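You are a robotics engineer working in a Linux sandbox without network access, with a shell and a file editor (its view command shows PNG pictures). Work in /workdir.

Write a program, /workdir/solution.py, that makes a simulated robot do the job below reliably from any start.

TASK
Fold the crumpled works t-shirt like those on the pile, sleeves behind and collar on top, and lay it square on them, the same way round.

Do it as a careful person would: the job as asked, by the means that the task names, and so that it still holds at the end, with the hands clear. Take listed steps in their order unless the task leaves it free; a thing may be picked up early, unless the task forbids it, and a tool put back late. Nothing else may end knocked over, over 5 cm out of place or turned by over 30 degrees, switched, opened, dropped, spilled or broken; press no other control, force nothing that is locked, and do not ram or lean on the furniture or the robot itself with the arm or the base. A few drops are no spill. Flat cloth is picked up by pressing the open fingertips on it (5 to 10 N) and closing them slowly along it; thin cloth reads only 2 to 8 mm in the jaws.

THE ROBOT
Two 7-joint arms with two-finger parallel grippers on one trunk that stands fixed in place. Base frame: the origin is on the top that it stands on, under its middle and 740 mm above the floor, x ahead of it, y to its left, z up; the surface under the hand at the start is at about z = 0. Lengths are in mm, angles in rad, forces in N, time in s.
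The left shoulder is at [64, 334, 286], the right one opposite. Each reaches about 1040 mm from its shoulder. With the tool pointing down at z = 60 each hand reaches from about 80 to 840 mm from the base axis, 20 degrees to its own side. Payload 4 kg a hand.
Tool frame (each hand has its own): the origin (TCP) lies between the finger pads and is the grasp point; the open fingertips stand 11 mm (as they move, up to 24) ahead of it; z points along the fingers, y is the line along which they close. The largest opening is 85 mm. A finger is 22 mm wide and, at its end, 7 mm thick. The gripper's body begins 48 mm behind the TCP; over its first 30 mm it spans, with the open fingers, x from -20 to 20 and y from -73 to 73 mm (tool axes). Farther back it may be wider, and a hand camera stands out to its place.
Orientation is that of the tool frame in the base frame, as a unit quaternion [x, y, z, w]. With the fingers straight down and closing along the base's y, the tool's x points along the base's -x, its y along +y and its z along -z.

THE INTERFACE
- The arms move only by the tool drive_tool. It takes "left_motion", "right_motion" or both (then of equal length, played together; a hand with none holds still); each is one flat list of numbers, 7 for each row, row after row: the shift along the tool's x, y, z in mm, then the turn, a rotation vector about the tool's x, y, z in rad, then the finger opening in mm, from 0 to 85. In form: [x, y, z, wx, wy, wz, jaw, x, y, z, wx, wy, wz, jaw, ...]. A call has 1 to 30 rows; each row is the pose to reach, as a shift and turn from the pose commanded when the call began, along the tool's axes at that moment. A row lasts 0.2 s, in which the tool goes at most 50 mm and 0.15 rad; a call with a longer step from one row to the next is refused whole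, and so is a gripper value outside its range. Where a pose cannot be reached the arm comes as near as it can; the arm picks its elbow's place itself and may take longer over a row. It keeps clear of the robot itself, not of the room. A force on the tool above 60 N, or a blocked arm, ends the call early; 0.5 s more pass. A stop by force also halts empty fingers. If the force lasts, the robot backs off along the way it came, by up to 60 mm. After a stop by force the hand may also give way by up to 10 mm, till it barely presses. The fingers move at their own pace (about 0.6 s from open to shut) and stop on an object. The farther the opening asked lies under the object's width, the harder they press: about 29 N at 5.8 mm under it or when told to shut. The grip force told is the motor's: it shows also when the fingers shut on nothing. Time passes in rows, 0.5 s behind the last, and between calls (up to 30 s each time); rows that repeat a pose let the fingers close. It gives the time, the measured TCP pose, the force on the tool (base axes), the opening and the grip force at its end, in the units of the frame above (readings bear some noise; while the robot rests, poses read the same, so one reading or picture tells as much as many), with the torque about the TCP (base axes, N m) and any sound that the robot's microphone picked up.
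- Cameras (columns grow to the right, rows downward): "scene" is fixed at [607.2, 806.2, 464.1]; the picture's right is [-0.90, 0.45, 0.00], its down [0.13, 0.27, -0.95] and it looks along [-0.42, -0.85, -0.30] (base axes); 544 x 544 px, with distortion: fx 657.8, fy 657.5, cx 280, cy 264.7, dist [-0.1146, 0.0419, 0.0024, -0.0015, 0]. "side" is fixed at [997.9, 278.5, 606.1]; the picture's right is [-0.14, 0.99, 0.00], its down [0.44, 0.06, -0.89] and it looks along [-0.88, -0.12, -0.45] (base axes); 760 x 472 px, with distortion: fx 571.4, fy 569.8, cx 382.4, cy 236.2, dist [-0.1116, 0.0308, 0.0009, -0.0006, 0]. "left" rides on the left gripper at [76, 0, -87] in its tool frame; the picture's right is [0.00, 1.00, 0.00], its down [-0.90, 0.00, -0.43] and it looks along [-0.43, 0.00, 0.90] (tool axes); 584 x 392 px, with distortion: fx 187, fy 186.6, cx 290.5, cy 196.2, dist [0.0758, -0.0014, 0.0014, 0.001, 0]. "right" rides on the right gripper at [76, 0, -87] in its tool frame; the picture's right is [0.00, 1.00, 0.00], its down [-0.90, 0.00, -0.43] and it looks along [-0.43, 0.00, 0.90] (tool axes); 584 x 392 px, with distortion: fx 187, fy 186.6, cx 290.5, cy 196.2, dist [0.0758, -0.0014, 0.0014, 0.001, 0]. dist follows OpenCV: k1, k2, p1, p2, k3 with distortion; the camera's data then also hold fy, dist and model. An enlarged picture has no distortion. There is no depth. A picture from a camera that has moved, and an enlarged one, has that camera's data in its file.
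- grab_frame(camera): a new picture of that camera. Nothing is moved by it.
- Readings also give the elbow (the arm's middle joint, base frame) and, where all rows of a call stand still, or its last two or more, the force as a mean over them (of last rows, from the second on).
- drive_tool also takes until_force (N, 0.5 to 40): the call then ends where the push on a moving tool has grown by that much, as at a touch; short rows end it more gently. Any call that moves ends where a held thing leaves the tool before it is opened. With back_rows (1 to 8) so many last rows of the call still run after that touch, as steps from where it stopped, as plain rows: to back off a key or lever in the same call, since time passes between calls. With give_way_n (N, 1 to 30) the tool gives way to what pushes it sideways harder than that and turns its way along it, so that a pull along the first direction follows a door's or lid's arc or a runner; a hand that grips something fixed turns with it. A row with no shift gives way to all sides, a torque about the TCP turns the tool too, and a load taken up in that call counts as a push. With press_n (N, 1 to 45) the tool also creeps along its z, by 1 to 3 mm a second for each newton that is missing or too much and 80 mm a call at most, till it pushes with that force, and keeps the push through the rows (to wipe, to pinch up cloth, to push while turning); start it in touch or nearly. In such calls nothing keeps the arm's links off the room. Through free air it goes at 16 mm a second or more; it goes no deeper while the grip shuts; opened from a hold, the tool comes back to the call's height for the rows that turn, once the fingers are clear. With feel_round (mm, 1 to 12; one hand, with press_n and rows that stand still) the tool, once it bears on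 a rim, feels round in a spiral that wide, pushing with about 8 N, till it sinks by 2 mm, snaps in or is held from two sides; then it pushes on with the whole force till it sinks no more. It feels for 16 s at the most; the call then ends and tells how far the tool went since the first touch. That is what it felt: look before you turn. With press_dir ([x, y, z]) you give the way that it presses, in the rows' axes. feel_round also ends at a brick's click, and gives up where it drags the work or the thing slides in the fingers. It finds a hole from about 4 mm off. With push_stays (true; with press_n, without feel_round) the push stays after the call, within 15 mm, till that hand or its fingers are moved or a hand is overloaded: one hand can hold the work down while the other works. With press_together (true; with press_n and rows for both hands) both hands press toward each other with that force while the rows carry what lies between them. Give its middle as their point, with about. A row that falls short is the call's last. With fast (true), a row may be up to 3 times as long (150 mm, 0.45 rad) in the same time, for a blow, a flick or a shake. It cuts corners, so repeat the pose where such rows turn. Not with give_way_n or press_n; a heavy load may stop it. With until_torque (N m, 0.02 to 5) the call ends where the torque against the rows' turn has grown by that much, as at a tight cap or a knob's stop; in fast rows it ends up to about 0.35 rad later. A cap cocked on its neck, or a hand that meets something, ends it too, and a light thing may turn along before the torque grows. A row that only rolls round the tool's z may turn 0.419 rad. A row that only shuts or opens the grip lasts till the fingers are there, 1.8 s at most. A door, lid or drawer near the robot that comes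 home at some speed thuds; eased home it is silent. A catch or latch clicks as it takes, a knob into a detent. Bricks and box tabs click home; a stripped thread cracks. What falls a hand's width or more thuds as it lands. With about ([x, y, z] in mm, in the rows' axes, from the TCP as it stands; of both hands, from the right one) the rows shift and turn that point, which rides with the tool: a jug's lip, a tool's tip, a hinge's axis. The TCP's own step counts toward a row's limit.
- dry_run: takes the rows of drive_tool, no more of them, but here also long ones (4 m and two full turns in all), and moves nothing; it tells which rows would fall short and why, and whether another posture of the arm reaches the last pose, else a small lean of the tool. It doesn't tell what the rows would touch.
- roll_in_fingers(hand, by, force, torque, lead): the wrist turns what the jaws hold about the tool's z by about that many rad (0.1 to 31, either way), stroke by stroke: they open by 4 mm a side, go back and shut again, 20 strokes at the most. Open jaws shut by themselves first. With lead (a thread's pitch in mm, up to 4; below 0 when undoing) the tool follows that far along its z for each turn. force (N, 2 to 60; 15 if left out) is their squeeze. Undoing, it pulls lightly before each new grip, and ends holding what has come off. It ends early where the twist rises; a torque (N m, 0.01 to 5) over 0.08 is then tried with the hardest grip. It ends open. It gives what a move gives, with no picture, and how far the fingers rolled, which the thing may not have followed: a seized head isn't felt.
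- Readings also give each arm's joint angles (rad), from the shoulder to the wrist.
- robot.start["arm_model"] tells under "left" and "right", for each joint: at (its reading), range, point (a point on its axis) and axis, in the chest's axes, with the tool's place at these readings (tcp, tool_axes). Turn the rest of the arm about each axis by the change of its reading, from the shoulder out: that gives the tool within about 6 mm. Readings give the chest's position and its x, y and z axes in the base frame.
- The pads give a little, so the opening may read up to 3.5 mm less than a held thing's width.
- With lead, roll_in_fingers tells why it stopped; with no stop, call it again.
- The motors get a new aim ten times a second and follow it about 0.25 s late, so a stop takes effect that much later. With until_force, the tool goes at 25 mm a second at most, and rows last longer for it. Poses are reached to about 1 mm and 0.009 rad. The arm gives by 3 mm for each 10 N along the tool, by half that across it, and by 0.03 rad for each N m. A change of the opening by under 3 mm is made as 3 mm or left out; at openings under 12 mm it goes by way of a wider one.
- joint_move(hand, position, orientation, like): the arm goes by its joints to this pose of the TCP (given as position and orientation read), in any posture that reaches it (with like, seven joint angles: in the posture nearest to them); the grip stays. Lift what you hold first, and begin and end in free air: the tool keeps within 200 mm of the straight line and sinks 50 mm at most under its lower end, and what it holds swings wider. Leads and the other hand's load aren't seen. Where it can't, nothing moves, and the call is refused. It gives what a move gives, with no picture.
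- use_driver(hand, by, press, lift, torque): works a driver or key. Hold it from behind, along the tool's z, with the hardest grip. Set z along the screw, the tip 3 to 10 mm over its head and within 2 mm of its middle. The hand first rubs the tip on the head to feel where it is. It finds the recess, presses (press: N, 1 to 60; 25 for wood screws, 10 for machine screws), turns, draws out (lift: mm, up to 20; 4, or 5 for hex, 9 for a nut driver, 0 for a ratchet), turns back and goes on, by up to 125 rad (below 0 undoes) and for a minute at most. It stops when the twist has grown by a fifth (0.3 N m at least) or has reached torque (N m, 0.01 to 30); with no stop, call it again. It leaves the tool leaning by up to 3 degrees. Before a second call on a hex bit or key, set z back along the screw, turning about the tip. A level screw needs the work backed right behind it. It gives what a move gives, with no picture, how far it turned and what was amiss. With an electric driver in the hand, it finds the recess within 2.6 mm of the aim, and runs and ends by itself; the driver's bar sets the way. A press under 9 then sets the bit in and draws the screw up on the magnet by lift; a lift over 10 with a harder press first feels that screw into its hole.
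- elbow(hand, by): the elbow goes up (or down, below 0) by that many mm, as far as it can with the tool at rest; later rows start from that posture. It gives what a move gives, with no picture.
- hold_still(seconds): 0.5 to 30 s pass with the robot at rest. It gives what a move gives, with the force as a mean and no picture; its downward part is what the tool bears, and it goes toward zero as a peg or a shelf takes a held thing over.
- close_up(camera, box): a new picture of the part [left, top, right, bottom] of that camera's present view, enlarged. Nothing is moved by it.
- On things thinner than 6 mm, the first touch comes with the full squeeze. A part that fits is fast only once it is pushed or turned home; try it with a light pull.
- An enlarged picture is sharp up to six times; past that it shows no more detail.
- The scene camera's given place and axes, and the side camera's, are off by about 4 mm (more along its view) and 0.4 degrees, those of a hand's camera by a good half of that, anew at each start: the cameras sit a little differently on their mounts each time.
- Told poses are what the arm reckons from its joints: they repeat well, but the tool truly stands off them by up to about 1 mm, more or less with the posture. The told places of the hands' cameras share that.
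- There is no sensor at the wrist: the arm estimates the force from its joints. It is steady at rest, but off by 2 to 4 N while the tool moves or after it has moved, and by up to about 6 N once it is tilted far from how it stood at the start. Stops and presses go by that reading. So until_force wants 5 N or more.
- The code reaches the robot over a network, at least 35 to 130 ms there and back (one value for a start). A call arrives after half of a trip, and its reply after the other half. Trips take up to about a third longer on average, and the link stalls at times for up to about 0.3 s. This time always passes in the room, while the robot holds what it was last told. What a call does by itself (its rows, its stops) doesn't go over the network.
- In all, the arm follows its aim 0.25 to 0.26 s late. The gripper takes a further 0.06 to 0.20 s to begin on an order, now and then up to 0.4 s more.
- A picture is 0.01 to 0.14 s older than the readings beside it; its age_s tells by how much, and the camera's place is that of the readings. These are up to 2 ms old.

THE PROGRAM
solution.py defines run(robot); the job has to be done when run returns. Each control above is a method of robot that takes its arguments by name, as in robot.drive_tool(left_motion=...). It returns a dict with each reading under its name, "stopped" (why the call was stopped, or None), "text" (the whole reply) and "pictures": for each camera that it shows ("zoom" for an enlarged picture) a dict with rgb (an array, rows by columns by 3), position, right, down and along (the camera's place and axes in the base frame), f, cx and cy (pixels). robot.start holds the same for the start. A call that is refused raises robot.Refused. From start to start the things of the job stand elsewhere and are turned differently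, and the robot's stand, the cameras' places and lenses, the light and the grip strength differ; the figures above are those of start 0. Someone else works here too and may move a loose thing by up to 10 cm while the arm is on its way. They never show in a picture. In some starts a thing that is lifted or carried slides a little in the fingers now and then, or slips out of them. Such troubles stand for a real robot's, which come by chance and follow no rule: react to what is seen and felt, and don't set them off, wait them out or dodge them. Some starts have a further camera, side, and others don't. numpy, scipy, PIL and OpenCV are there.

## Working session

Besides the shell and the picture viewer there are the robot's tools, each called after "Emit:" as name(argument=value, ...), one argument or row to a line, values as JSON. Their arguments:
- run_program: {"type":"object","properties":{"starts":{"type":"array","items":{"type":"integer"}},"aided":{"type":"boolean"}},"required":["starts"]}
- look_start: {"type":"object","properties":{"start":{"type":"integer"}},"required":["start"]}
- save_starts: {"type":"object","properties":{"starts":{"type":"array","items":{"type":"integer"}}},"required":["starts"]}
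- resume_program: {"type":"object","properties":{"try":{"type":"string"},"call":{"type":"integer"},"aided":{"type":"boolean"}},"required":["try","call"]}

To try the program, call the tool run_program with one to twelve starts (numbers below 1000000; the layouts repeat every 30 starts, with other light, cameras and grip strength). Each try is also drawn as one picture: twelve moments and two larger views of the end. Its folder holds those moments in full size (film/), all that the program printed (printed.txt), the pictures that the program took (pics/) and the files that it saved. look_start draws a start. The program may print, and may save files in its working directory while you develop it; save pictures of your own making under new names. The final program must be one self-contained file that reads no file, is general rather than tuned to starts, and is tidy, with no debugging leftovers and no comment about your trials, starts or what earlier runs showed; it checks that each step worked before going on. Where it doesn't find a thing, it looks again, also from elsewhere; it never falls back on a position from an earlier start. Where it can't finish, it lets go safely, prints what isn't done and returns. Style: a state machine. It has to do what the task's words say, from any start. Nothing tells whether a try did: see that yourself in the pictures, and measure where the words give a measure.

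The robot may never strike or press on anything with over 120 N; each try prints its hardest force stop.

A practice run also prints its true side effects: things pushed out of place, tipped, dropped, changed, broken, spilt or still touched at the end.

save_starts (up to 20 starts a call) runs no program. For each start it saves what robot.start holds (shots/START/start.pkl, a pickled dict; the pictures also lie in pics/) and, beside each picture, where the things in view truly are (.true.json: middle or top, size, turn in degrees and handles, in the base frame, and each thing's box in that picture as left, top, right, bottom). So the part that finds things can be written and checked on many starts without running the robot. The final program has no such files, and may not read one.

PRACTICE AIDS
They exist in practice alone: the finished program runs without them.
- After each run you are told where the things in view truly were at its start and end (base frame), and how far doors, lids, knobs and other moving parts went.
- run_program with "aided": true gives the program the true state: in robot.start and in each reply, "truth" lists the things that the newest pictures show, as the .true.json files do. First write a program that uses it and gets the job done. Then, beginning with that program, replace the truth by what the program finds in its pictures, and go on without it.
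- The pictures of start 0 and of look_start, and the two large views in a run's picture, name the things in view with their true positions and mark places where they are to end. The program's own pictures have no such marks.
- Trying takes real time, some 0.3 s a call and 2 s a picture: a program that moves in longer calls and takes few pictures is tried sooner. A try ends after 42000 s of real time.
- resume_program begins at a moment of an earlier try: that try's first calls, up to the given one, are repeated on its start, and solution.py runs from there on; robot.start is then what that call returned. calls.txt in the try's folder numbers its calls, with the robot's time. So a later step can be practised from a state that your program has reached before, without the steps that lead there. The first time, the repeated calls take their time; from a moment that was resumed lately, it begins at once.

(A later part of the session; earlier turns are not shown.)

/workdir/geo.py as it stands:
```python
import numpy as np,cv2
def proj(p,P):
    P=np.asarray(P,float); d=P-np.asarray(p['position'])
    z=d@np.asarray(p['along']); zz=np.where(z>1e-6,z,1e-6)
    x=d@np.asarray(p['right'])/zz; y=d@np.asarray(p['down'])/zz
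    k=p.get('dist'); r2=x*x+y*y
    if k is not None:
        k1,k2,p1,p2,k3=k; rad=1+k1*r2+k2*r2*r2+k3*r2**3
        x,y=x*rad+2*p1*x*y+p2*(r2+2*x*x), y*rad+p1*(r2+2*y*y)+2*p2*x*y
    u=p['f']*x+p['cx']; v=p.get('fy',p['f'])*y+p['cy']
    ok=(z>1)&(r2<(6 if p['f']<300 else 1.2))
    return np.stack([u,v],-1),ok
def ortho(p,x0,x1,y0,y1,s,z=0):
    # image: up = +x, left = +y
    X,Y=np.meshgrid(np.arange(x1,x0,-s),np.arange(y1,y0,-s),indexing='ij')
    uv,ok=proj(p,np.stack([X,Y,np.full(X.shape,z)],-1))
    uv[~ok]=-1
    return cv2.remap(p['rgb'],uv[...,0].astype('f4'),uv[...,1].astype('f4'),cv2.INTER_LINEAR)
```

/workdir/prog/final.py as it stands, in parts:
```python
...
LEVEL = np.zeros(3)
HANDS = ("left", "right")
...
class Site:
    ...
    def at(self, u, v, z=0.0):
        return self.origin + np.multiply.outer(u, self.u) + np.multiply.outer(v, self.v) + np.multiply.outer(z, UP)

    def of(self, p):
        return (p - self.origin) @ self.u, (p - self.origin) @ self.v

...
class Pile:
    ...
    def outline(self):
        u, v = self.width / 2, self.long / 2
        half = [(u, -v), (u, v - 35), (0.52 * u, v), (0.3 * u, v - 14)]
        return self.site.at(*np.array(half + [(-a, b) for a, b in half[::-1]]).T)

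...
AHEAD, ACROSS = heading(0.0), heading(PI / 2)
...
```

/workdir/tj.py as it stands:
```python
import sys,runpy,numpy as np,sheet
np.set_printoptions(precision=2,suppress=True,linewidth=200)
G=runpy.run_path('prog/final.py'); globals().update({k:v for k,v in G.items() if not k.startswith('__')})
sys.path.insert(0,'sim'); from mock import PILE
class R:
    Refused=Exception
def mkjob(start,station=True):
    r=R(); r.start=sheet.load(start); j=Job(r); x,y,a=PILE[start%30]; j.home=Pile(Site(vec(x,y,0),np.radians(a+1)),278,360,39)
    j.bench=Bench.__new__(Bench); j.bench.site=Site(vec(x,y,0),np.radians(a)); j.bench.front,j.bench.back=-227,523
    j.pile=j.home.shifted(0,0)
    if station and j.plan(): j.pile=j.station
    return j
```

View /workdir/v/a.png

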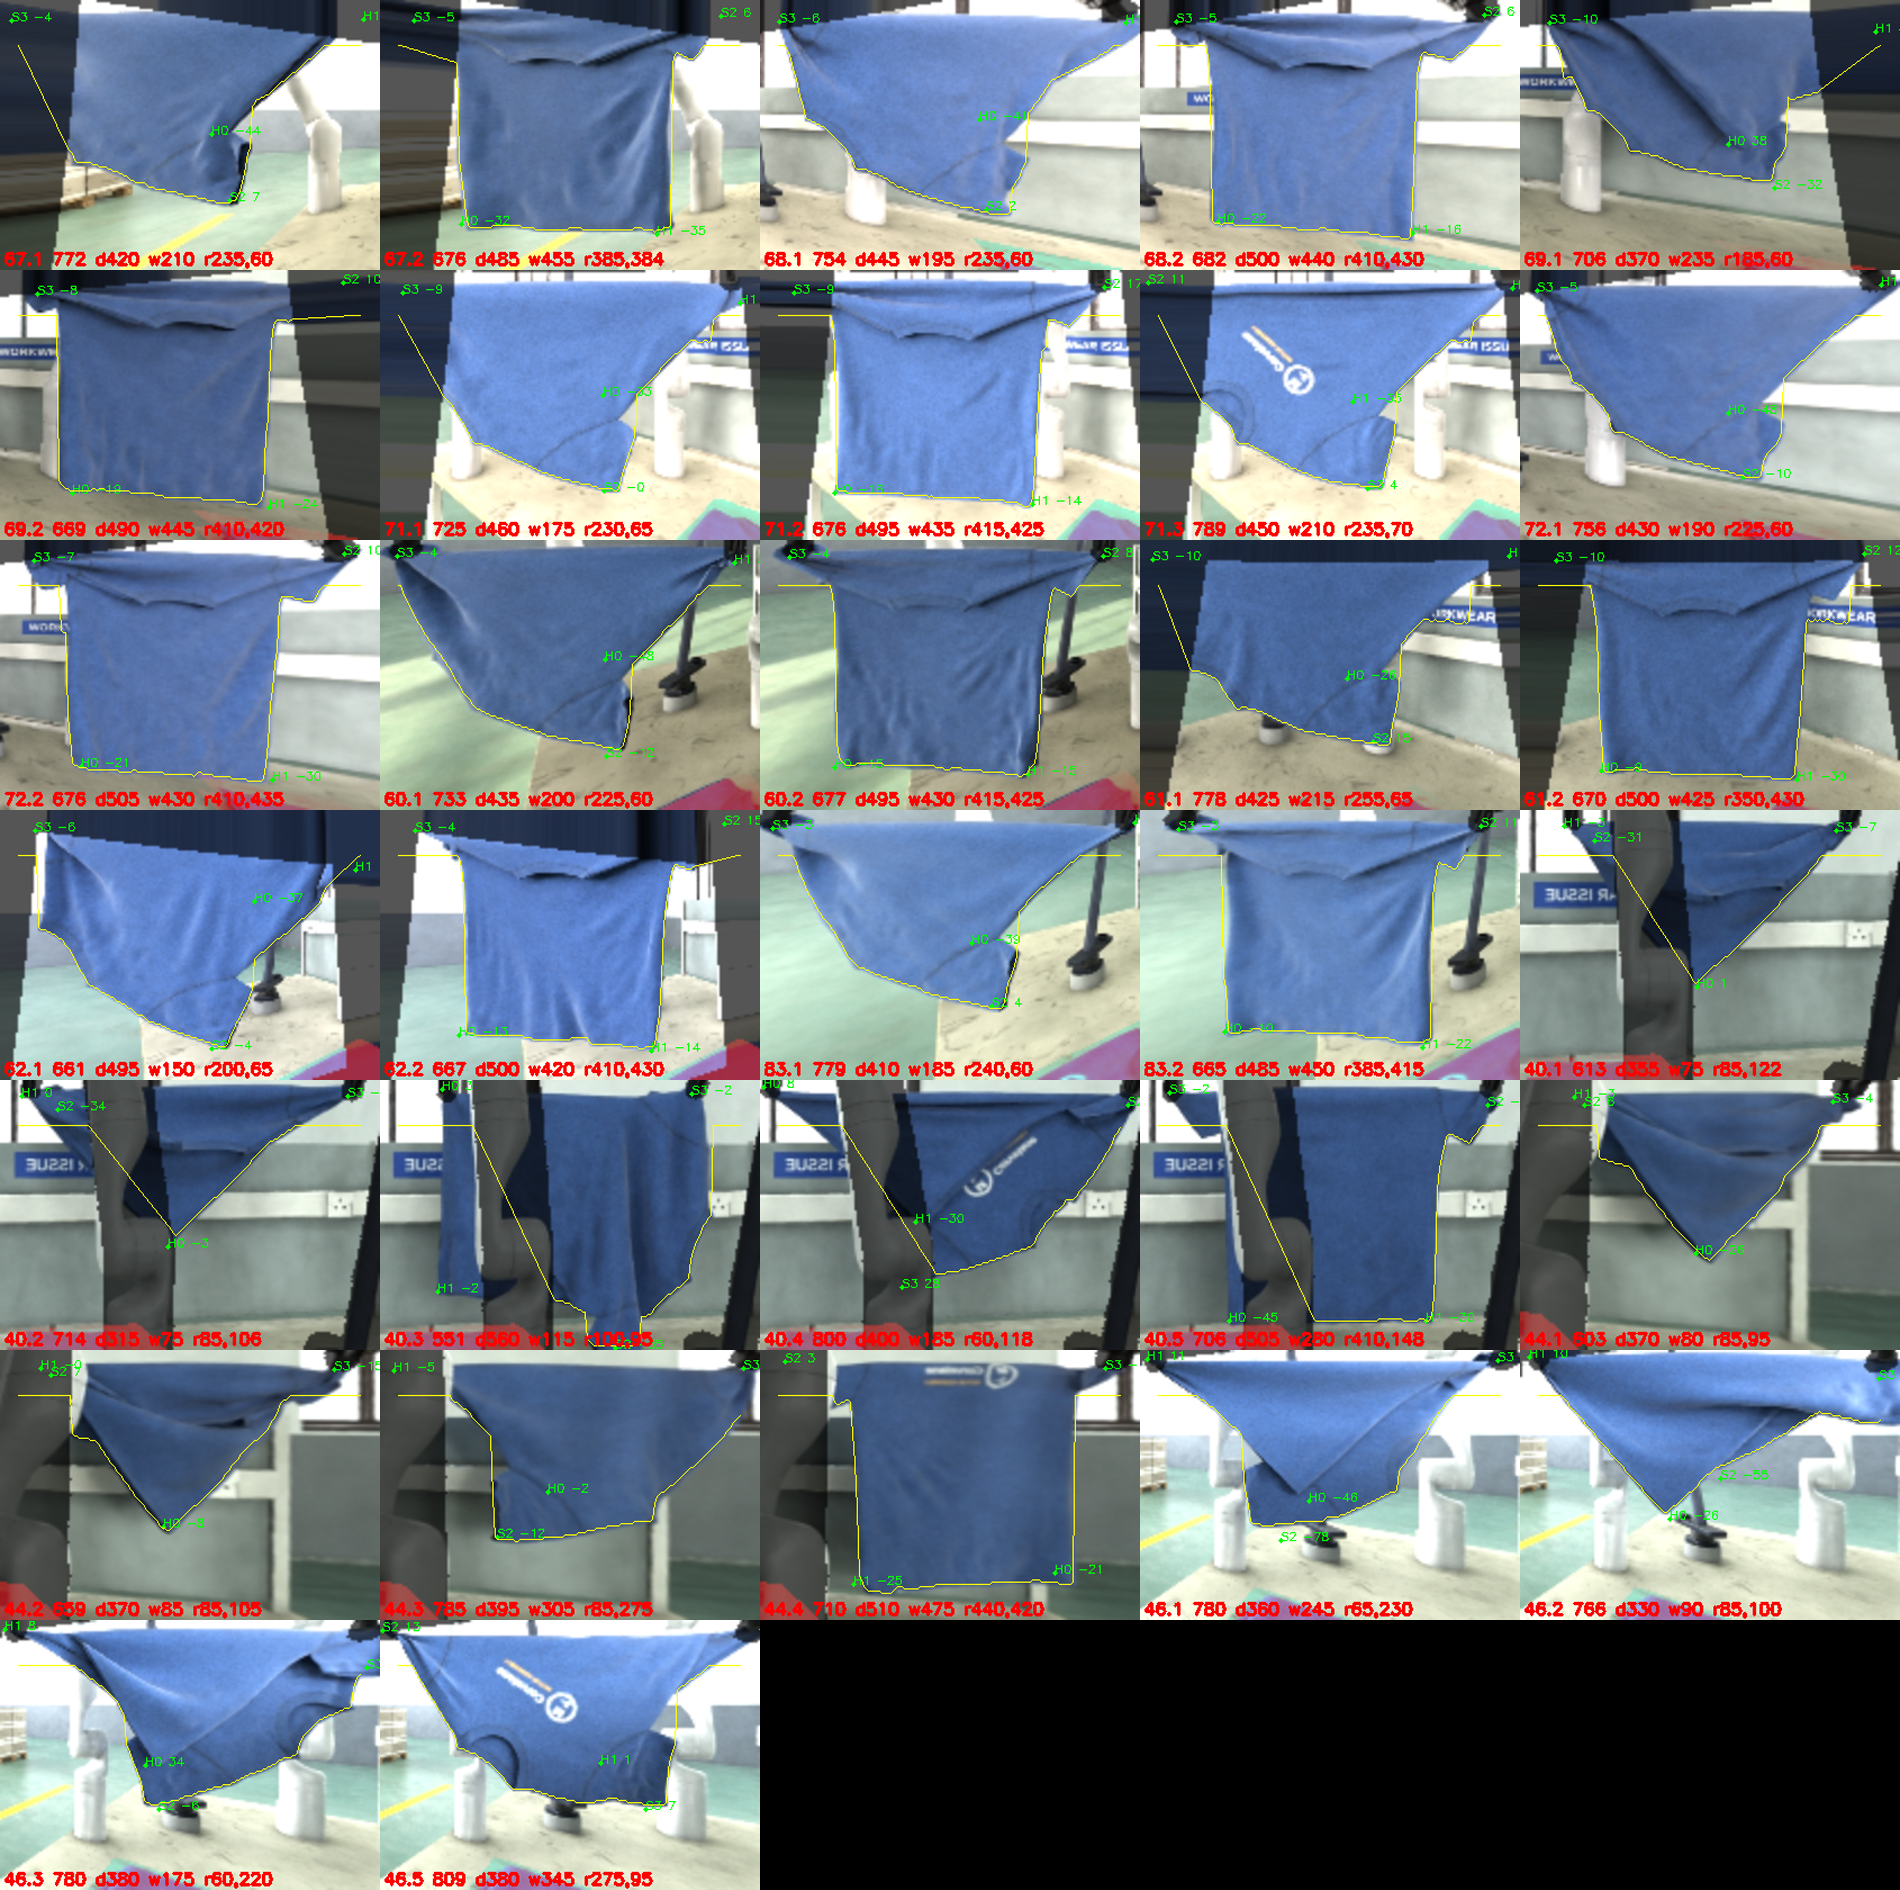

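```bash
cd /workdir && cat > t13.py <<'EOF'
from tj import *
import cv2
im=np.full((900,1500,3),255,'u1')
for k,s in enumerate((20,29,10,14,16,7)):
    j=mkjob(s,False); S=j.home.site; ox,oy=(k%2)*750+520,(k//2)*300+200
    def P(p): u,v=S.of(np.array(p,float)); return (int(ox+u/2.6),int(oy-v/2.6))
    cv2.rectangle(im,P(S.at(-1125,-227)),P(S.at(475,523)),(0,0,0)); cv2.polylines(im,[np.array([P(p) for p in j.home.outline()])],True,(255,0,0))
    cv2.circle(im,P(LEVEL),int(95/2.6),(0,0,0)); cv2.arrowedLine(im,P(LEVEL),P(200*AHEAD),(0,0,0))
    for h,c in zip(HANDS,((0,150,0),(0,0,255))):
        cv2.circle(im,P(j.arms[h].shoulder),int(50/2.6),c,-1); 
    cv2.putText(im,str(s),(ox-420,oy-170),0,.7,(0,0,0),2)
    print(s,'pile',S.origin[:2],np.degrees(S.angle).round(),'mast',np.round(S.of(LEVEL)),{h:np.round(S.of(j.arms[h].shoulder)) for h in HANDS})
cv2.imwrite('v/a.png',im)
EOF
python3 t13.py
```

```text
20 pile [-356.  530.] 136.0 mast [-624.  134.] {'left': array([-438., -145.]), 'right': array([-897.,  330.])}
29 pile [123. 626.] 91.0 mast [-624.  134.] {'left': array([-295.,   68.]), 'right': array([-955.,   80.])}
10 pile [ 127. -576.] -89.0 mast [-578. -117.] {'left': array([-907.,  -51.]), 'right': array([-247.,  -63.])}
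14 pile [ 177. -626.] -89.0 mast [-629. -166.] {'left': array([-958., -100.]), 'right': array([-298., -112.])}
16 pile [ 426. -459.] -44.0 mast [-625.   34.] {'left': array([-812.,  313.]), 'right': array([-353., -161.])}
7 pile [530. 356.] 46.0 mast [-624.  134.] {'left': array([-345.,  320.]), 'right': array([-820., -139.])}
```

View /workdir/v/a.png

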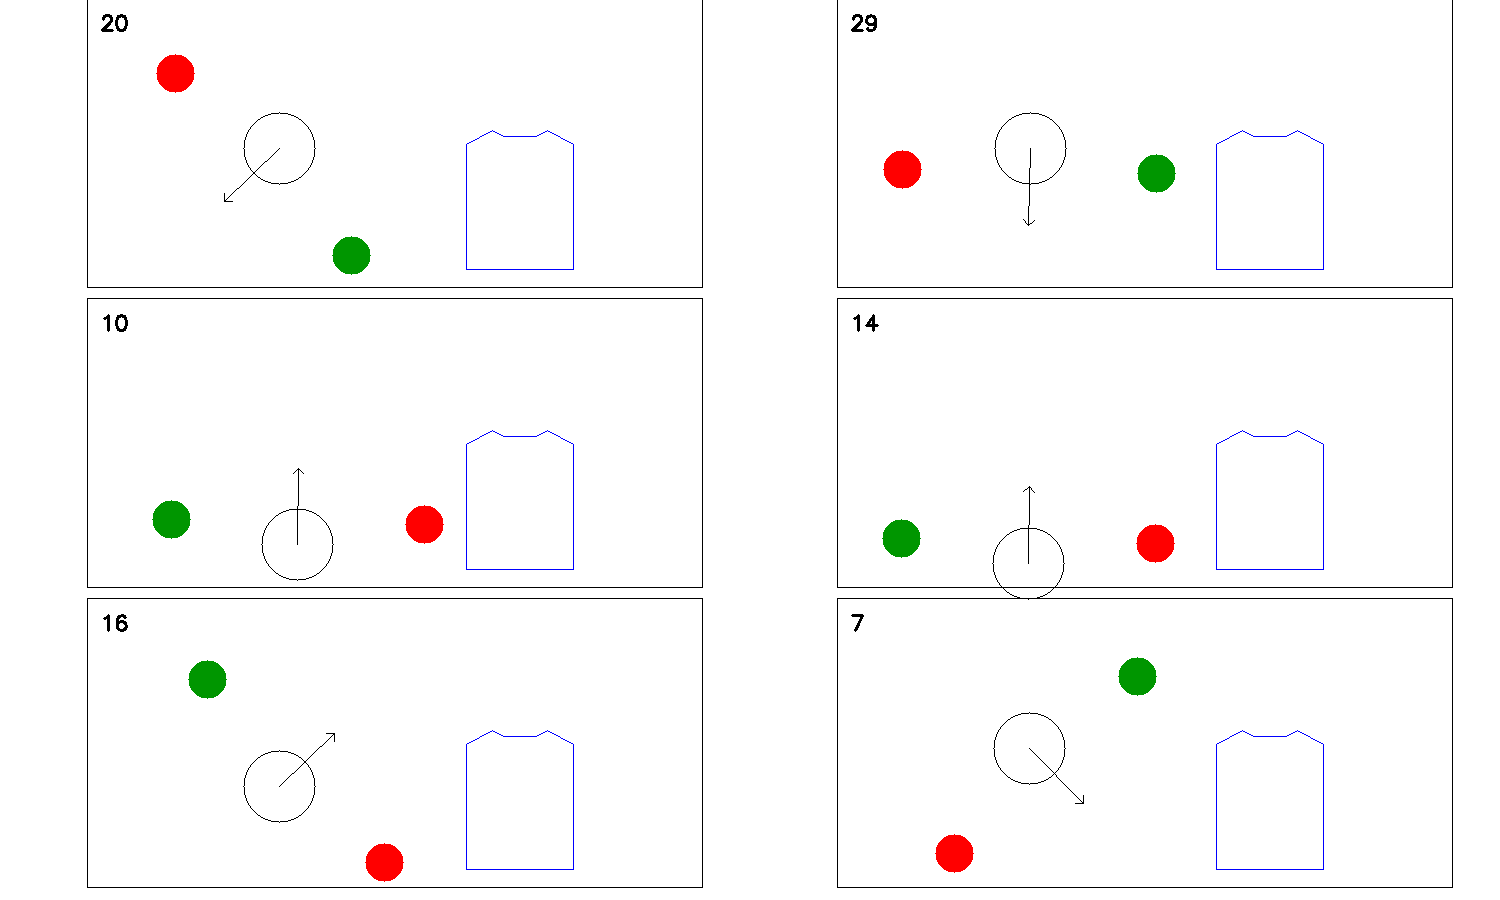

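```bash
cd /workdir && sleep 330; while pgrep -f sim/mock.py >/dev/null; do sleep 5; done; cat /tmp/mk1.txt | cut -c1-170
```

```text
--- 16 0
  refit(View, False) -> Pile([ 538.07 -342.28],316.0,290x369,39)
  push_pile(Site([ 562.01 -354.91],316.0), 24) -> False
Set back: the pile does not come to its working place
== recover t=287.3 span=None drop=None at=None holding=['left']
  HELD {'left': [[-337, -174]]}
== place_pile t=289.6 span=None drop=None at=None holding=['left']
  HELD {'left': [[-337, -174]]}
  refit(View, False) -> Pile([ 538.79 -342.97],316.2,287x369,39)
  refit(View, False) -> Pile([ 538.22 -342.41],316.0,290x369,39)
  refit(View, False) -> Pile([ 538.13 -342.22],316.0,290x369,39)
  refit(View, False) -> Pile([ 538.2  -342.15],315.8,290x369,39)
  refit(View, False) -> Pile([ 538.99 -342.77],316.0,288x369,39)
  refit(View, False) -> Pile([ 538.99 -342.77],316.0,288x369,39)
  push_pile(Site([ 562.01 -354.91],316.0), 24) -> False
Set back: the pile does not come to its working place
== recover t=335.0 span=None drop=None at=None holding=['left']
  HELD {'left': [[-337, -174]]}
== place_pile t=337.4 span=None drop=None at=None holding=['left']
  HELD {'left': [[-337, -174]]}
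  refit(View, False) -> Pile([ 537.92 -342.43],316.0,288x369,39)
  refit(View, False) -> Pile([ 538.71 -343.06],316.0,288x369,39)
  refit(View, False) -> Pile([ 537.99 -342.36],316.0,290x369,39)
  refit(View, False) -> Pile([ 538.78 -342.98],316.0,287x369,39)
  refit(View, False) -> Pile([ 538.06 -342.29],316.2,289x369,39)
  refit(View, False) -> Pile([ 538.85 -342.91],316.0,288x369,39)
  push_pile(Site([ 562.01 -354.91],316.0), 24) -> False
Set back: the pile does not come to its working place
== recover t=382.8 span=None drop=None at=None holding=['left']
  HELD {'left': [[-337, -174]]}
== place_pile t=385.1 span=None drop=None at=None holding=['left']
  HELD {'left': [[-337, -174]]}
  refit(View, False) -> Pile([ 538.13 -342.22],316.0,288x369,39)
  refit(View, False) -> Pile([ 538.7  -342.63],315.8,288x369,39)
  refit(View, False) -> Pile([ 538.94 -342.82],316.0,288x369,39)
  refit(View, False) -> Pile([ 538.94 -342.82],316.0,288x369,39)
  refit(View, False) -> Pile([ 538.94 -342.82],316.0,288x369,39)
  refit(View, False) -> Pile([ 538.94 -342.82],316.0,288x369,39)
  push_pile(Site([ 562.01 -354.91],316.0), 24) -> False
Set back: the pile does not come to its working place
== recover t=430.6 span=None drop=None at=None holding=['left']
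  HELD {'left': [[-337, -174]]}
== place_pile t=432.9 span=None drop=None at=None holding=['left']
  HELD {'left': [[-337, -174]]}
  refit(View, False) -> Pile([ 537.87 -342.48],316.0,288x369,39)
  refit(View, False) -> Pile([ 538.66 -343.11],316.0,288x369,39)
  refit(View, False) -> Pile([ 538.66 -343.11],316.0,288x369,39)
  refit(View, False) -> Pile([ 538.66 -343.11],316.0,288x369,39)
  refit(View, False) -> Pile([ 538.66 -343.11],316.0,287x369,39)
  refit(View, False) -> Pile([ 538.66 -343.11],316.0,287x369,39)
  push_pile(Site([ 562.01 -354.91],316.0), 24) -> False
Set back: the pile does not come to its working place
== give_up t=478.4 span=None drop=None at=None holding=['left']
  HELD {'left': [[-337, -174]]}
== return_pile t=488.9 span=None drop=None at=None holding=[]
  refit(View, False) -> Pile([ 431.18 -454.48],316.0,290x369,39)
  push_pile(Site([ 425.97 -459.88],316.0), 30) -> True
== finish t=500.3 span=None drop=None at=None holding=[]
Not done: the shirt is not folded and on the pile
bench -223.0 521.0 home Pile([ 425.97 -459.88],316.0,288x369,39) station Pile([ 562.01 -354.91],316.0,288x369,39) (0, -171) (-140, -190) ('right', 'le
end t=502 real=320
--- 14 0
  HELD {'left': [[-337, -178]]}
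== place_pile t=220.1 span=None drop=None at=None holding=['left']
  HELD {'left': [[-337, -178]]}
  refit(View, False) -> Pile([ 421.28 -276.99],271.1,288x369,39)
  refit(View, False) -> Pile([ 421.56 -275.98],271.1,288x368,39)
  refit(View, False) -> Pile([ 421.76 -275.98],271.1,288x367,39)
  refit(View, False) -> Pile([ 421.56 -275.98],271.1,288x368,39)
  refit(View, False) -> Pile([ 421.76 -275.98],271.1,288x367,39)
  refit(View, False) -> Pile([ 421.06 -275.99],271.1,288x369,39)
  push_pile(Site([ 420.52 -246.99],271.1), 24) -> False
Set back: the pile does not come to its working place
== recover t=300.7 span=None drop=None at=None holding=['left']
  HELD {'left': [[-337, -178]]}
== place_pile t=304.7 span=None drop=None at=None holding=['left']
  HELD {'left': [[-337, -178]]}
  refit(View, False) -> Pile([ 421.58 -276.98],271.1,288x368,39)
  refit(View, False) -> Pile([ 421.76 -275.98],271.1,288x368,39)
  refit(View, False) -> Pile([ 421.56 -275.98],271.1,288x368,39)
  refit(View, False) -> Pile([ 421.76 -275.98],271.1,288x368,39)
  refit(View, False) -> Pile([ 421.56 -275.98],271.1,288x368,39)
  refit(View, False) -> Pile([ 421.56 -275.98],271.1,288x368,39)
  push_pile(Site([ 420.52 -246.99],271.1), 24) -> False
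Set back: the pile does not come to its working place
== recover t=385.3 span=None drop=None at=None holding=['left']
  HELD {'left': [[-337, -178]]}
== place_pile t=387.7 span=None drop=None at=None holding=['left']
  HELD {'left': [[-337, -178]]}
  refit(View, False) -> Pile([ 421.08 -276.99],271.1,288x369,39)
  refit(View, False) -> Pile([ 421.06 -275.99],271.1,288x369,39)
  refit(View, False) -> Pile([ 421.06 -275.99],271.1,288x369,39)
  refit(View, False) -> Pile([ 421.56 -275.98],271.1,288x368,39)
  refit(View, False) -> Pile([ 421.56 -275.98],271.1,288x368,39)
  refit(View, False) -> Pile([ 421.76 -275.98],271.1,288x368,39)
  push_pile(Site([ 420.52 -246.99],271.1), 24) -> False
Set back: the pile does not come to its working place
== recover t=468.3 span=None drop=None at=None holding=['left']
  HELD {'left': [[-337, -178]]}
== place_pile t=470.7 span=None drop=None at=None holding=['left']
  HELD {'left': [[-337, -178]]}
  refit(View, False) -> Pile([ 421.28 -276.99],271.1,288x369,39)
  refit(View, False) -> Pile([ 421.56 -275.98],271.1,288x368,39)
  refit(View, False) -> Pile([ 421.06 -275.99],271.1,288x369,39)
  refit(View, False) -> Pile([ 421.06 -275.99],271.1,288x369,39)
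  refit(View, False) -> Pile([ 421.06 -275.99],271.1,288x369,39)
  refit(View, False) -> Pile([ 421.06 -275.99],271.1,288x369,39)
  push_pile(Site([ 420.52 -246.99],271.1), 24) -> False
Set back: the pile does not come to its working place
== give_up t=551.2 span=None drop=None at=None holding=['left']
  HELD {'left': [[-337, -178]]}
== return_pile t=561.5 span=None drop=None at=None holding=[]
  refit(View, False) -> Pile([ 427.1  -594.73],270.6,287x368,39)
!! t=579.4 right vs panel -3
!! t=579.6 right vs panel -20
!! t=580.1 right vs panel -30
  refit(View, False) -> Pile([ 184.53 -598.27],270.9,290x368,39)
  push_pile(Site([ 177.56 -626.59],271.1), 30) -> True
== finish t=589.1 span=None drop=None at=None holding=[]
Not done: the shirt is not folded and on the pile
bench -229.0 521.0 home Pile([ 177.56 -626.59],271.1,288x368,39) station Pile([ 420.52 -246.99],271.1,288x368,39) (0, -260) (-140, -240) ('right', 'le
end t=591 real=316
```

```bash
cd /workdir && grep -n "pile" sim/mock.py | head -40; grep -v 'HELD\|outmost\|best_spot' /tmp/m14_0.txt | sed -n '/== place_pile/,$p' | head -40 | cut -c1-220
```

```text
46:        x,y,a=PILE[start%30]; s.o=A([x,y,0.]); s.a=np.radians(a); s.U=A([np.cos(s.a),np.sin(s.a),0]); s.V=np.cross(Z,s.U); s.pile=s.o.copy(); s.pa=s.a+np.radians(1)
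60:        q=p-s.pile; U=A([np.cos(s.pa),np.sin(s.pa),0])
85:                U=A([np.cos(s.pa),np.sin(s.pa),0]); V=np.cross(Z,U); q=lo-s.pile; du,dv=139-abs(q@U),179-abs(q@V); s.pile-=U*np.sign(q@U)*du if du<dv else V*np.sign(q@V)*dv; sup=0
99:            box=A([mkbox(s.o-325*s.U+148*s.V-20*Z,s.a,(800,375,20),.4),mkbox(s.pile+10*Z,s.pa,(139,179,27),.6),mkbox(s.o-325*s.U+543*s.V+230*Z,s.a,(800,20,230),.3),mkbox((0,0,-790),0,(3000,3000,50),.5)])
101:        if s.t>=getattr(s,'f0',0)+len(s.film)*.5: s.film.append((c.x[:,:3].copy(),a,b,r,s.pile.copy(),s.t))
108:            dict(name='folded works t-shirt',centre=[*s.pile[:2].round().tolist(),29.],yaw=round(np.degrees(s.pa)))]
166:        d['J']=dict(home=j.home and (j.home.site.origin,j.home.site.angle),pile=j.pile and (j.pile.site.origin,j.pile.site.angle),station=j.station and (j.station.site.origin,j.station.site.angle),
175:            for k in('home','pile','station'): setattr(job,k,G['Pile'](G['Site'](*J[k])))
196:        x,a,b,rr,pile=state[:5] if state else (s.c.x[:,:3],*s.caps(),s.pile); c=s.c; Vs=[x]; Ts=[c.T]; col=[np.tile([58,85,145],(len(c.T),1))]; n=len(x)
200:        gv=np.where(gv>0,gv*top,gv*179); gz=np.zeros(gu.shape); gz[1:-1,1:-1]=37; V=(pile+gu[...,None]*U+gv[...,None]*Vv+gz[...,None]*Z).reshape(-1,3); i=(np.arange(16)[:,None]*23+np.arange(22)).ravel()
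205:        isp=t>=len(T)-len(Ts[-1]); P=(V[T[t]]*w[...,None]).sum(1)-pile; q[isp]=np.c_[P@U,P@Vv-179][isp]
== place_pile t=57.8 span=None drop=None at=None holding=['left'] pile=Pile([ 177.56 -626.59],271.1,288x368,39)
!! t=58.9 left vs robot -0
!! t=58.9 right vs robot -0
   #41 drive 29  t=64.3 real=81 | l [590, 71, 848] w4.8 F[-2, 0, 0] q[0.4, 0.1, -0.1, 0.6, 0.0, 1.1, 2.1] | r [427, -464, 330] w85.0 F[-1, -1, -1] q[-0.4, 0.2, -0.0, 1.5, 0.0, 1.5, 0.4]
   #42 drive 12  t=67.3 real=86 | r [177, -600, 420] w85.0 F[-1, -1, 0] q[-0.7, -0.1, 0.4, 1.5, 0.0, 1.7, -0.4]
   #43 pic right [[696.0, 108.0, 301.0], [566.0, 124.0, 127.0], [557.0, 11.0, 143.0], [594.0, 91.0, 841.0]] [675.0, 55.0, 485.0] 0 858.9125366210938 [177.0, -626.0, 29.0] -89
  refit(View, False) -> Pile([ 177.06 -626.6 ],271.1,286x369,39)
   #44 drive 17  t=71.7 real=95 | r [-44, -631, -8] w85.0 F[0, 0, 0] q[-1.6, 0.6, 0.4, 2.3, -0.7, 0.3, -0.5]
   #45 drive 13  t=74.9 real=101 | r [229, -601, -10] w85.0 F[0, -1, 0] q[-0.7, 0.7, 0.5, 2.3, -0.9, 0.4, -1.2]
   #46 drive 6  t=76.7 real=105 | r [195, -601, 220] w85.0 F[1, 1, -1] q[-0.1, 0.1, 1.1, 2.0, -0.1, 1.1, -1.9]
   #47 drive 12  t=79.7 real=111 | r [426, -571, 420] w85.0 F[1, 0, -2] q[-0.1, 0.4, 0.8, 1.1, -0.3, 1.8, -0.8]
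   #48 pic right [[698.0, 82.0, 300.0], [571.0, 121.0, 126.0], [545.0, 10.0, 144.0], [600.0, 85.0, 840.0]] [665.0, 50.0, 484.0] 0 860.3228149414062 [398.0, -622.0, 29.0] -89
  refit(View, False) -> Pile([ 397.02 -622.45],271.1,288x369,39)
   #49 drive 12  t=83.1 real=117 | r [402, -803, -8] w85.0 F[0, 0, 0] q[-0.6, 1.0, 0.6, 1.3, -0.6, 1.0, -0.2]
   #50 drive 19  t=87.5 real=126 | r [424, -404, -9] w85.0 F[1, 0, 1] q[0.2, 0.7, 0.5, 2.1, -0.8, 0.5, -0.6]
   #51 drive 6  t=89.3 real=129 | r [424, -439, 220] w85.0 F[0, 0, -1] q[0.4, 0.3, 0.9, 1.8, -0.3, 1.1, -0.9]
   #52 drive 23  t=94.5 real=130 | r [421, -274, 421] w85.0 F[0, 0, 1] q[0.5, 0.1, 0.4, 1.3, -0.1, 1.7, 1.5]
   #53 pic right [[695.0, 86.0, 298.0], [572.0, 119.0, 124.0], [539.0, 10.0, 144.0], [607.0, 84.0, 846.0]] [660.0, 41.0, 484.0] 0 863.1995239257812 [392.0, -277.0, 29.0] -89
  refit(View, False) -> Pile([ 391.56 -276.54],271.1,288x368,39)
   #54 drive 17  t=98.9 real=131 | r [177, -280, 12] w85.0 F[0, 0, -1] q[0.4, 0.7, -0.2, 2.4, 0.4, 0.6, -0.9]
   #55 drive 3  t=100.1 real=132 | r [230, -277, 3] w85.0 F[0, 0, -1] q[0.3, 0.6, -0.2, 2.4, 0.4, 0.5, -0.9]
   #56 drive 7  t=102.1 real=132 | r [195, -277, 237] w85.0 F[-1, 0, 0] q[0.2, -0.4, -0.3, 2.3, 0.0, 1.2, -0.4]
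   #57 drive 12  t=105.2 real=133 | r [421, -299, 420] w85.0 F[1, 0, 0] q[0.3, 0.1, 0.2, 1.3, -0.0, 1.7, 1.5]
   #58 pic right [[695.0, 86.0, 298.0], [572.0, 119.0, 124.0], [539.0, 10.0, 144.0], [607.0, 84.0, 846.0]] [660.0, 41.0, 484.0] 0 863.1995239257812 [422.0, -276.0, 29.0] -89
  refit(View, False) -> Pile([ 421.59 -277.73],271.1,291x367,39)
   #59 drive 28  t=111.7 real=134 | r [426, -460, -8] w85.0 F[-1, 0, -1] q[-0.0, 0.7, 0.4, 2.1, -0.6, 0.5, -0.6]
   #60 drive 3  t=112.9 real=134 | r [423, -406, -10] w85.0 F[0, 1, 0] q[0.1, 0.7, 0.4, 2.1, -0.6, 0.5, -0.7]
   #61 drive 6  t=114.7 real=134 | r [425, -440, 220] w85.0 F[0, 0, 0] q[0.3, 0.3, 0.8, 1.8, -0.2, 1.1, -1.0]
   #62 drive 23  t=119.9 real=135 | r [421, -274, 421] w85.0 F[0, 0, 1] q[0.4, 0.1, 0.3, 1.3, -0.0, 1.7, 1.5]
   #63 pic right [[695.0, 86.0, 298.0], [572.0, 119.0, 124.0], [539.0, 10.0, 144.0], [607.0, 84.0, 846.0]] [660.0, 41.0, 484.0] 0 863.1995239257812 [422.0, -276.0, 29.0] -89
  refit(View, False) -> Pile([ 421.06 -275.99],271.1,288x369,39)
   #64 drive 28  t=126.5 real=137 | r [425, -457, -8] w85.0 F[1, 0, 0] q[0.0, 0.7, 0.5, 2.1, -0.7, 0.5, -0.6]
   #65 drive 3  t=127.7 real=137 | r [423, -404, -10] w85.0 F[0, 1, 0] q[0.1, 0.7, 0.5, 2.1, -0.7, 0.5, -0.7]
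   #66 drive 6  t=129.5 real=137 | r [425, -439, 220] w85.0 F[-1, 1, 1] q[0.4, 0.3, 0.8, 1.8, -0.2, 1.1, -1.0]
   #67 drive 23  t=134.7 real=138 | r [421, -274, 421] w85.0 F[0, 0, 1] q[0.4, 0.1, 0.3, 1.3, -0.0, 1.7, 1.5]
   #68 pic right [[695.0, 86.0, 298.0], [572.0, 119.0, 124.0], [539.0, 10.0, 144.0], [607.0, 84.0, 846.0]] [660.0, 41.0, 484.0] 0 863.1995239257812 [422.0, -276.0, 29.0] -89
  refit(View, False) -> Pile([ 421.56 -275.98],271.1,288x368,39)
  push_pile(Site([ 420.52 -246.99],271.1), 24) -> False
Set back: the pile does not come to its working place
== recover t=134.7 span=None drop=None at=None holding=['left'] pile=Pile([ 421.56 -275.98],271.1,288x368,39)
```

```bash
cd /workdir && sed -n 72,98p sim/mock.py | cut -c1-260; grep -v 'HELD\|outmost\|best_spot' /tmp/m14_0.txt | sed -n '/== return_pile/,$p' | cut -c1-200
```

```text
                ids=set(np.nonzero(ins(L,14))[0])
                for w in([1/3]*3,[.5,.5,0],[0,.5,.5],[.5,0,.5]):
                    for t in c.T[ins(np.einsum('k,ikj->ij',A(w),L[c.T]),8)]:
                        if not ids&set(t): ids.add(t[np.argmin(abs(L[t,0])+.3*abs(L[t,1])+np.maximum(L[t,2]-tip,0))])
                ids=A([i for i in ids if c.im[i]>0],int)
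                if len(ids): s.held[h]=(ids,L[ids],j); c.im[ids]=0
            if s.jc[h]>=10: s.armed[h]=True
            if s.held[h] and s.jc[h]>=10 and j>s.held[h][2]*0+14 and j>j0: c.im[s.held[h][0]]=1; s.held[h]=None
            if s.held[h]:
                ids,L,js=s.held[h]; k=max(j/js,.3); L=L*[1,k,1]; L[:,2]-=(1-k)*np.maximum(min(js/2,25)-abs(L[:,1])/k,0)*.7*(L[:,2]>8)
                w=p+L@R.T; w[:,2]=np.maximum(w[:,2],np.minimum(c.x[ids,2],s.support(p)+1.3)); c.v[ids,:3]=(w-c.x[ids,:3])*100
            tips=[p+R@A([x,y*(j/2+3),tipoff(j)]) for x in(-11,11) for y in(-1,1)]; lo=min(tips,key=lambda t:t[2]); sup=s.support(lo)
            if sup>0 and lo[2]<28:
                U=A([np.cos(s.pa),np.sin(s.pa),0]); V=np.cross(Z,U); q=lo-s.pile; du,dv=139-abs(q@U),179-abs(q@V); s.pile-=U*np.sign(q@U)*du if du<dv else V*np.sign(q@V)*dv; sup=0
            s.pen[h]=max(0,sup+2-lo[2]); s.F[h]=s.F[h]*.8+.2*(Z*s.pen[h]*3.3+(c.force[s.held[h][0]].sum(0)*[4,4,1] if s.held[h] and hasattr(c,'force') else 0))
        a,b,r=s.caps(); vel=(a+b)*50-s.prev if s.prev is not None else 0*a; s.prev=(a+b)*50
        if round(s.t*100)%10==0:
            for k,h in((4,'left'),(13,'right')):
                i=np.arange(k+1,k+9); o=np.r_[0:4,(13 if k==4 else 4):(22 if k==4 else 13)]; D=segd(a[i,None],b[i,None],a[o],b[o])-r[i,None]-r[o]
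                s.note(h+' vs robot',D.min()); s.note(h+' vs own base',(segd(a[i[2:]],b[i[2:]],a[k],b[k])-r[i[2:]]-r[k]).min())
                pts=np.vstack([a[i]+(b[i]-a[i])*t for t in np.linspace(0,1,5)]); rr=np.tile(r[i],5); v=(pts-s.o)@s.V; u=(pts-s.o)@s.U
                s.note(h+' vs panel',np.where((u>-1160)&(u<510),np.maximum(abs(v-520)-25,pts[:,2]-460)-rr,9).min())
                s.note(h+' vs table',min(p[2]-q-s.support(p) for p,q in zip(pts,rr) if q>10)); s.note(h+' tip force',12-s.pen[h])
        near=(np.linalg.norm(vel,axis=1)>2)&((np.minimum(a,b)-r[:,None]-20<c.x[:,:3].max(0))&(np.maximum(a,b)+r[:,None]+20>c.x[:,:3].min(0))).all(1)
        moving=np.abs(c.v).max()>15 or (near.any() and (segd(c.x[::3,None,:3],c.x[::3,None,:3],a[near],b[near])-r[near]).min()<35)
        s.calm=0 if moving else s.calm+1
        if s.calm<30:
== return_pile t=561.5 span=None drop=None at=None holding=[] pile=Pile([ 421.06 -275.99],271.1,288x369,39)
   #224 drive 17  t=565.6 real=250 | l [427, 464, 330] w85.0 F[0, 0, 0] q[-0.2, 0.2, 0.2, 1.5, -0.0, 1.5, 0.4] | r [418, -101, -3] w85.0 F[-1, 0, 0] q[1.1, 0.9, 0.5, 1.7, -0.1, 0.9, 0.9]
   #225 drive 17  t=569.7 real=260 | r [390, -471, -5] w85.0 F[-1, -1, 0] q[0.4, 0.7, 0.5, 2.3, 0.2, 0.2, 1.4]
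   #226 drive 6  t=571.5 real=264 | r [390, -437, 225] w85.0 F[1, 0, 0] q[0.7, 0.2, 0.7, 2.0, 0.3, 1.0, 1.4]
   #227 drive 23  t=576.7 real=278 | r [392, -596, 421] w85.0 F[0, 0, 0] q[0.0, 0.4, 1.3, 1.1, -0.5, 1.9, -0.5]
   #228 pic right [[339.0, 235.0, 2.0], [425.0, 160.0, 1.0], [446.0, 41.0, 1.0], [233.0, 306.0, 15.0]] [396.0, 261.0, 5.0] 0 108.304443359375 [427.0, -595.0, 29.0] -89
  refit(View, False) -> Pile([ 427.1  -594.73],270.6,287x368,39)
!! t=579.4 right vs panel -3
!! t=579.6 right vs panel -20
!! t=580.1 right vs panel -30
   #229 drive 17  t=581.1 real=290 | l [427, 464, 330] w85.0 F[1, 0, 0] q[-0.2, 0.2, 0.2, 1.5, -0.0, 1.5, 0.4] | r [650, -591, -7] w85.0 F[-1, 0, 1] q[0.0, 1.3, 1.2, 1.2, -1.3, 1.3, -2.0]
   #230 drive 13  t=584.3 real=298 | r [377, -621, -9] w85.0 F[0, 0, 0] q[-0.1, 1.1, 1.3, 2.0, -1.4, 1.2, -1.1]
   #231 drive 6  t=586.1 real=302 | r [411, -620, 222] w85.0 F[0, 0, 1] q[0.1, 0.8, 1.6, 1.7, -0.9, 1.5, -1.6]
   #232 drive 12  t=589.1 real=310 | r [177, -598, 420] w85.0 F[0, 0, 0] q[0.7, 0.2, 2.2, 1.5, -0.1, 1.7, -0.1]
   #233 pic right [[338.0, 235.0, 2.0], [426.0, 160.0, 1.0], [446.0, 40.0, 2.0], [238.0, 325.0, 24.0]] [398.0, 265.0, 8.0] 0 109.02070617675781 [185.0, -599.0, 29.0] -89
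  refit(View, False) -> Pile([ 184.53 -598.27],270.9,290x368,39)
  push_pile(Site([ 177.56 -626.59],271.1), 30) -> True
== finish t=589.1 span=None drop=None at=None holding=[] pile=Pile([ 184.53 -598.27],270.9,290x368,39)
   #234 drive 1  t=590.2 real=313 | l [427, 464, 330] w85.0 F[0, -1, 0] q[-0.2, 0.2, 0.2, 1.5, -0.0, 1.5, 0.4] | r [177, -598, 421] w85.0 F[-1, 0, -1] q[0.7, 0.2, 2.2, 1.5, -0.1, 1.7, -0.1]
Not done: the shirt is not folded and on the pile
bench -229.0 521.0 home Pile([ 177.56 -626.59],271.1,288x368,39) station Pile([ 420.52 -246.99],271.1,288x368,39) (0, -260) (-140, -240) ('right', 'left')
end t=591 real=316
```

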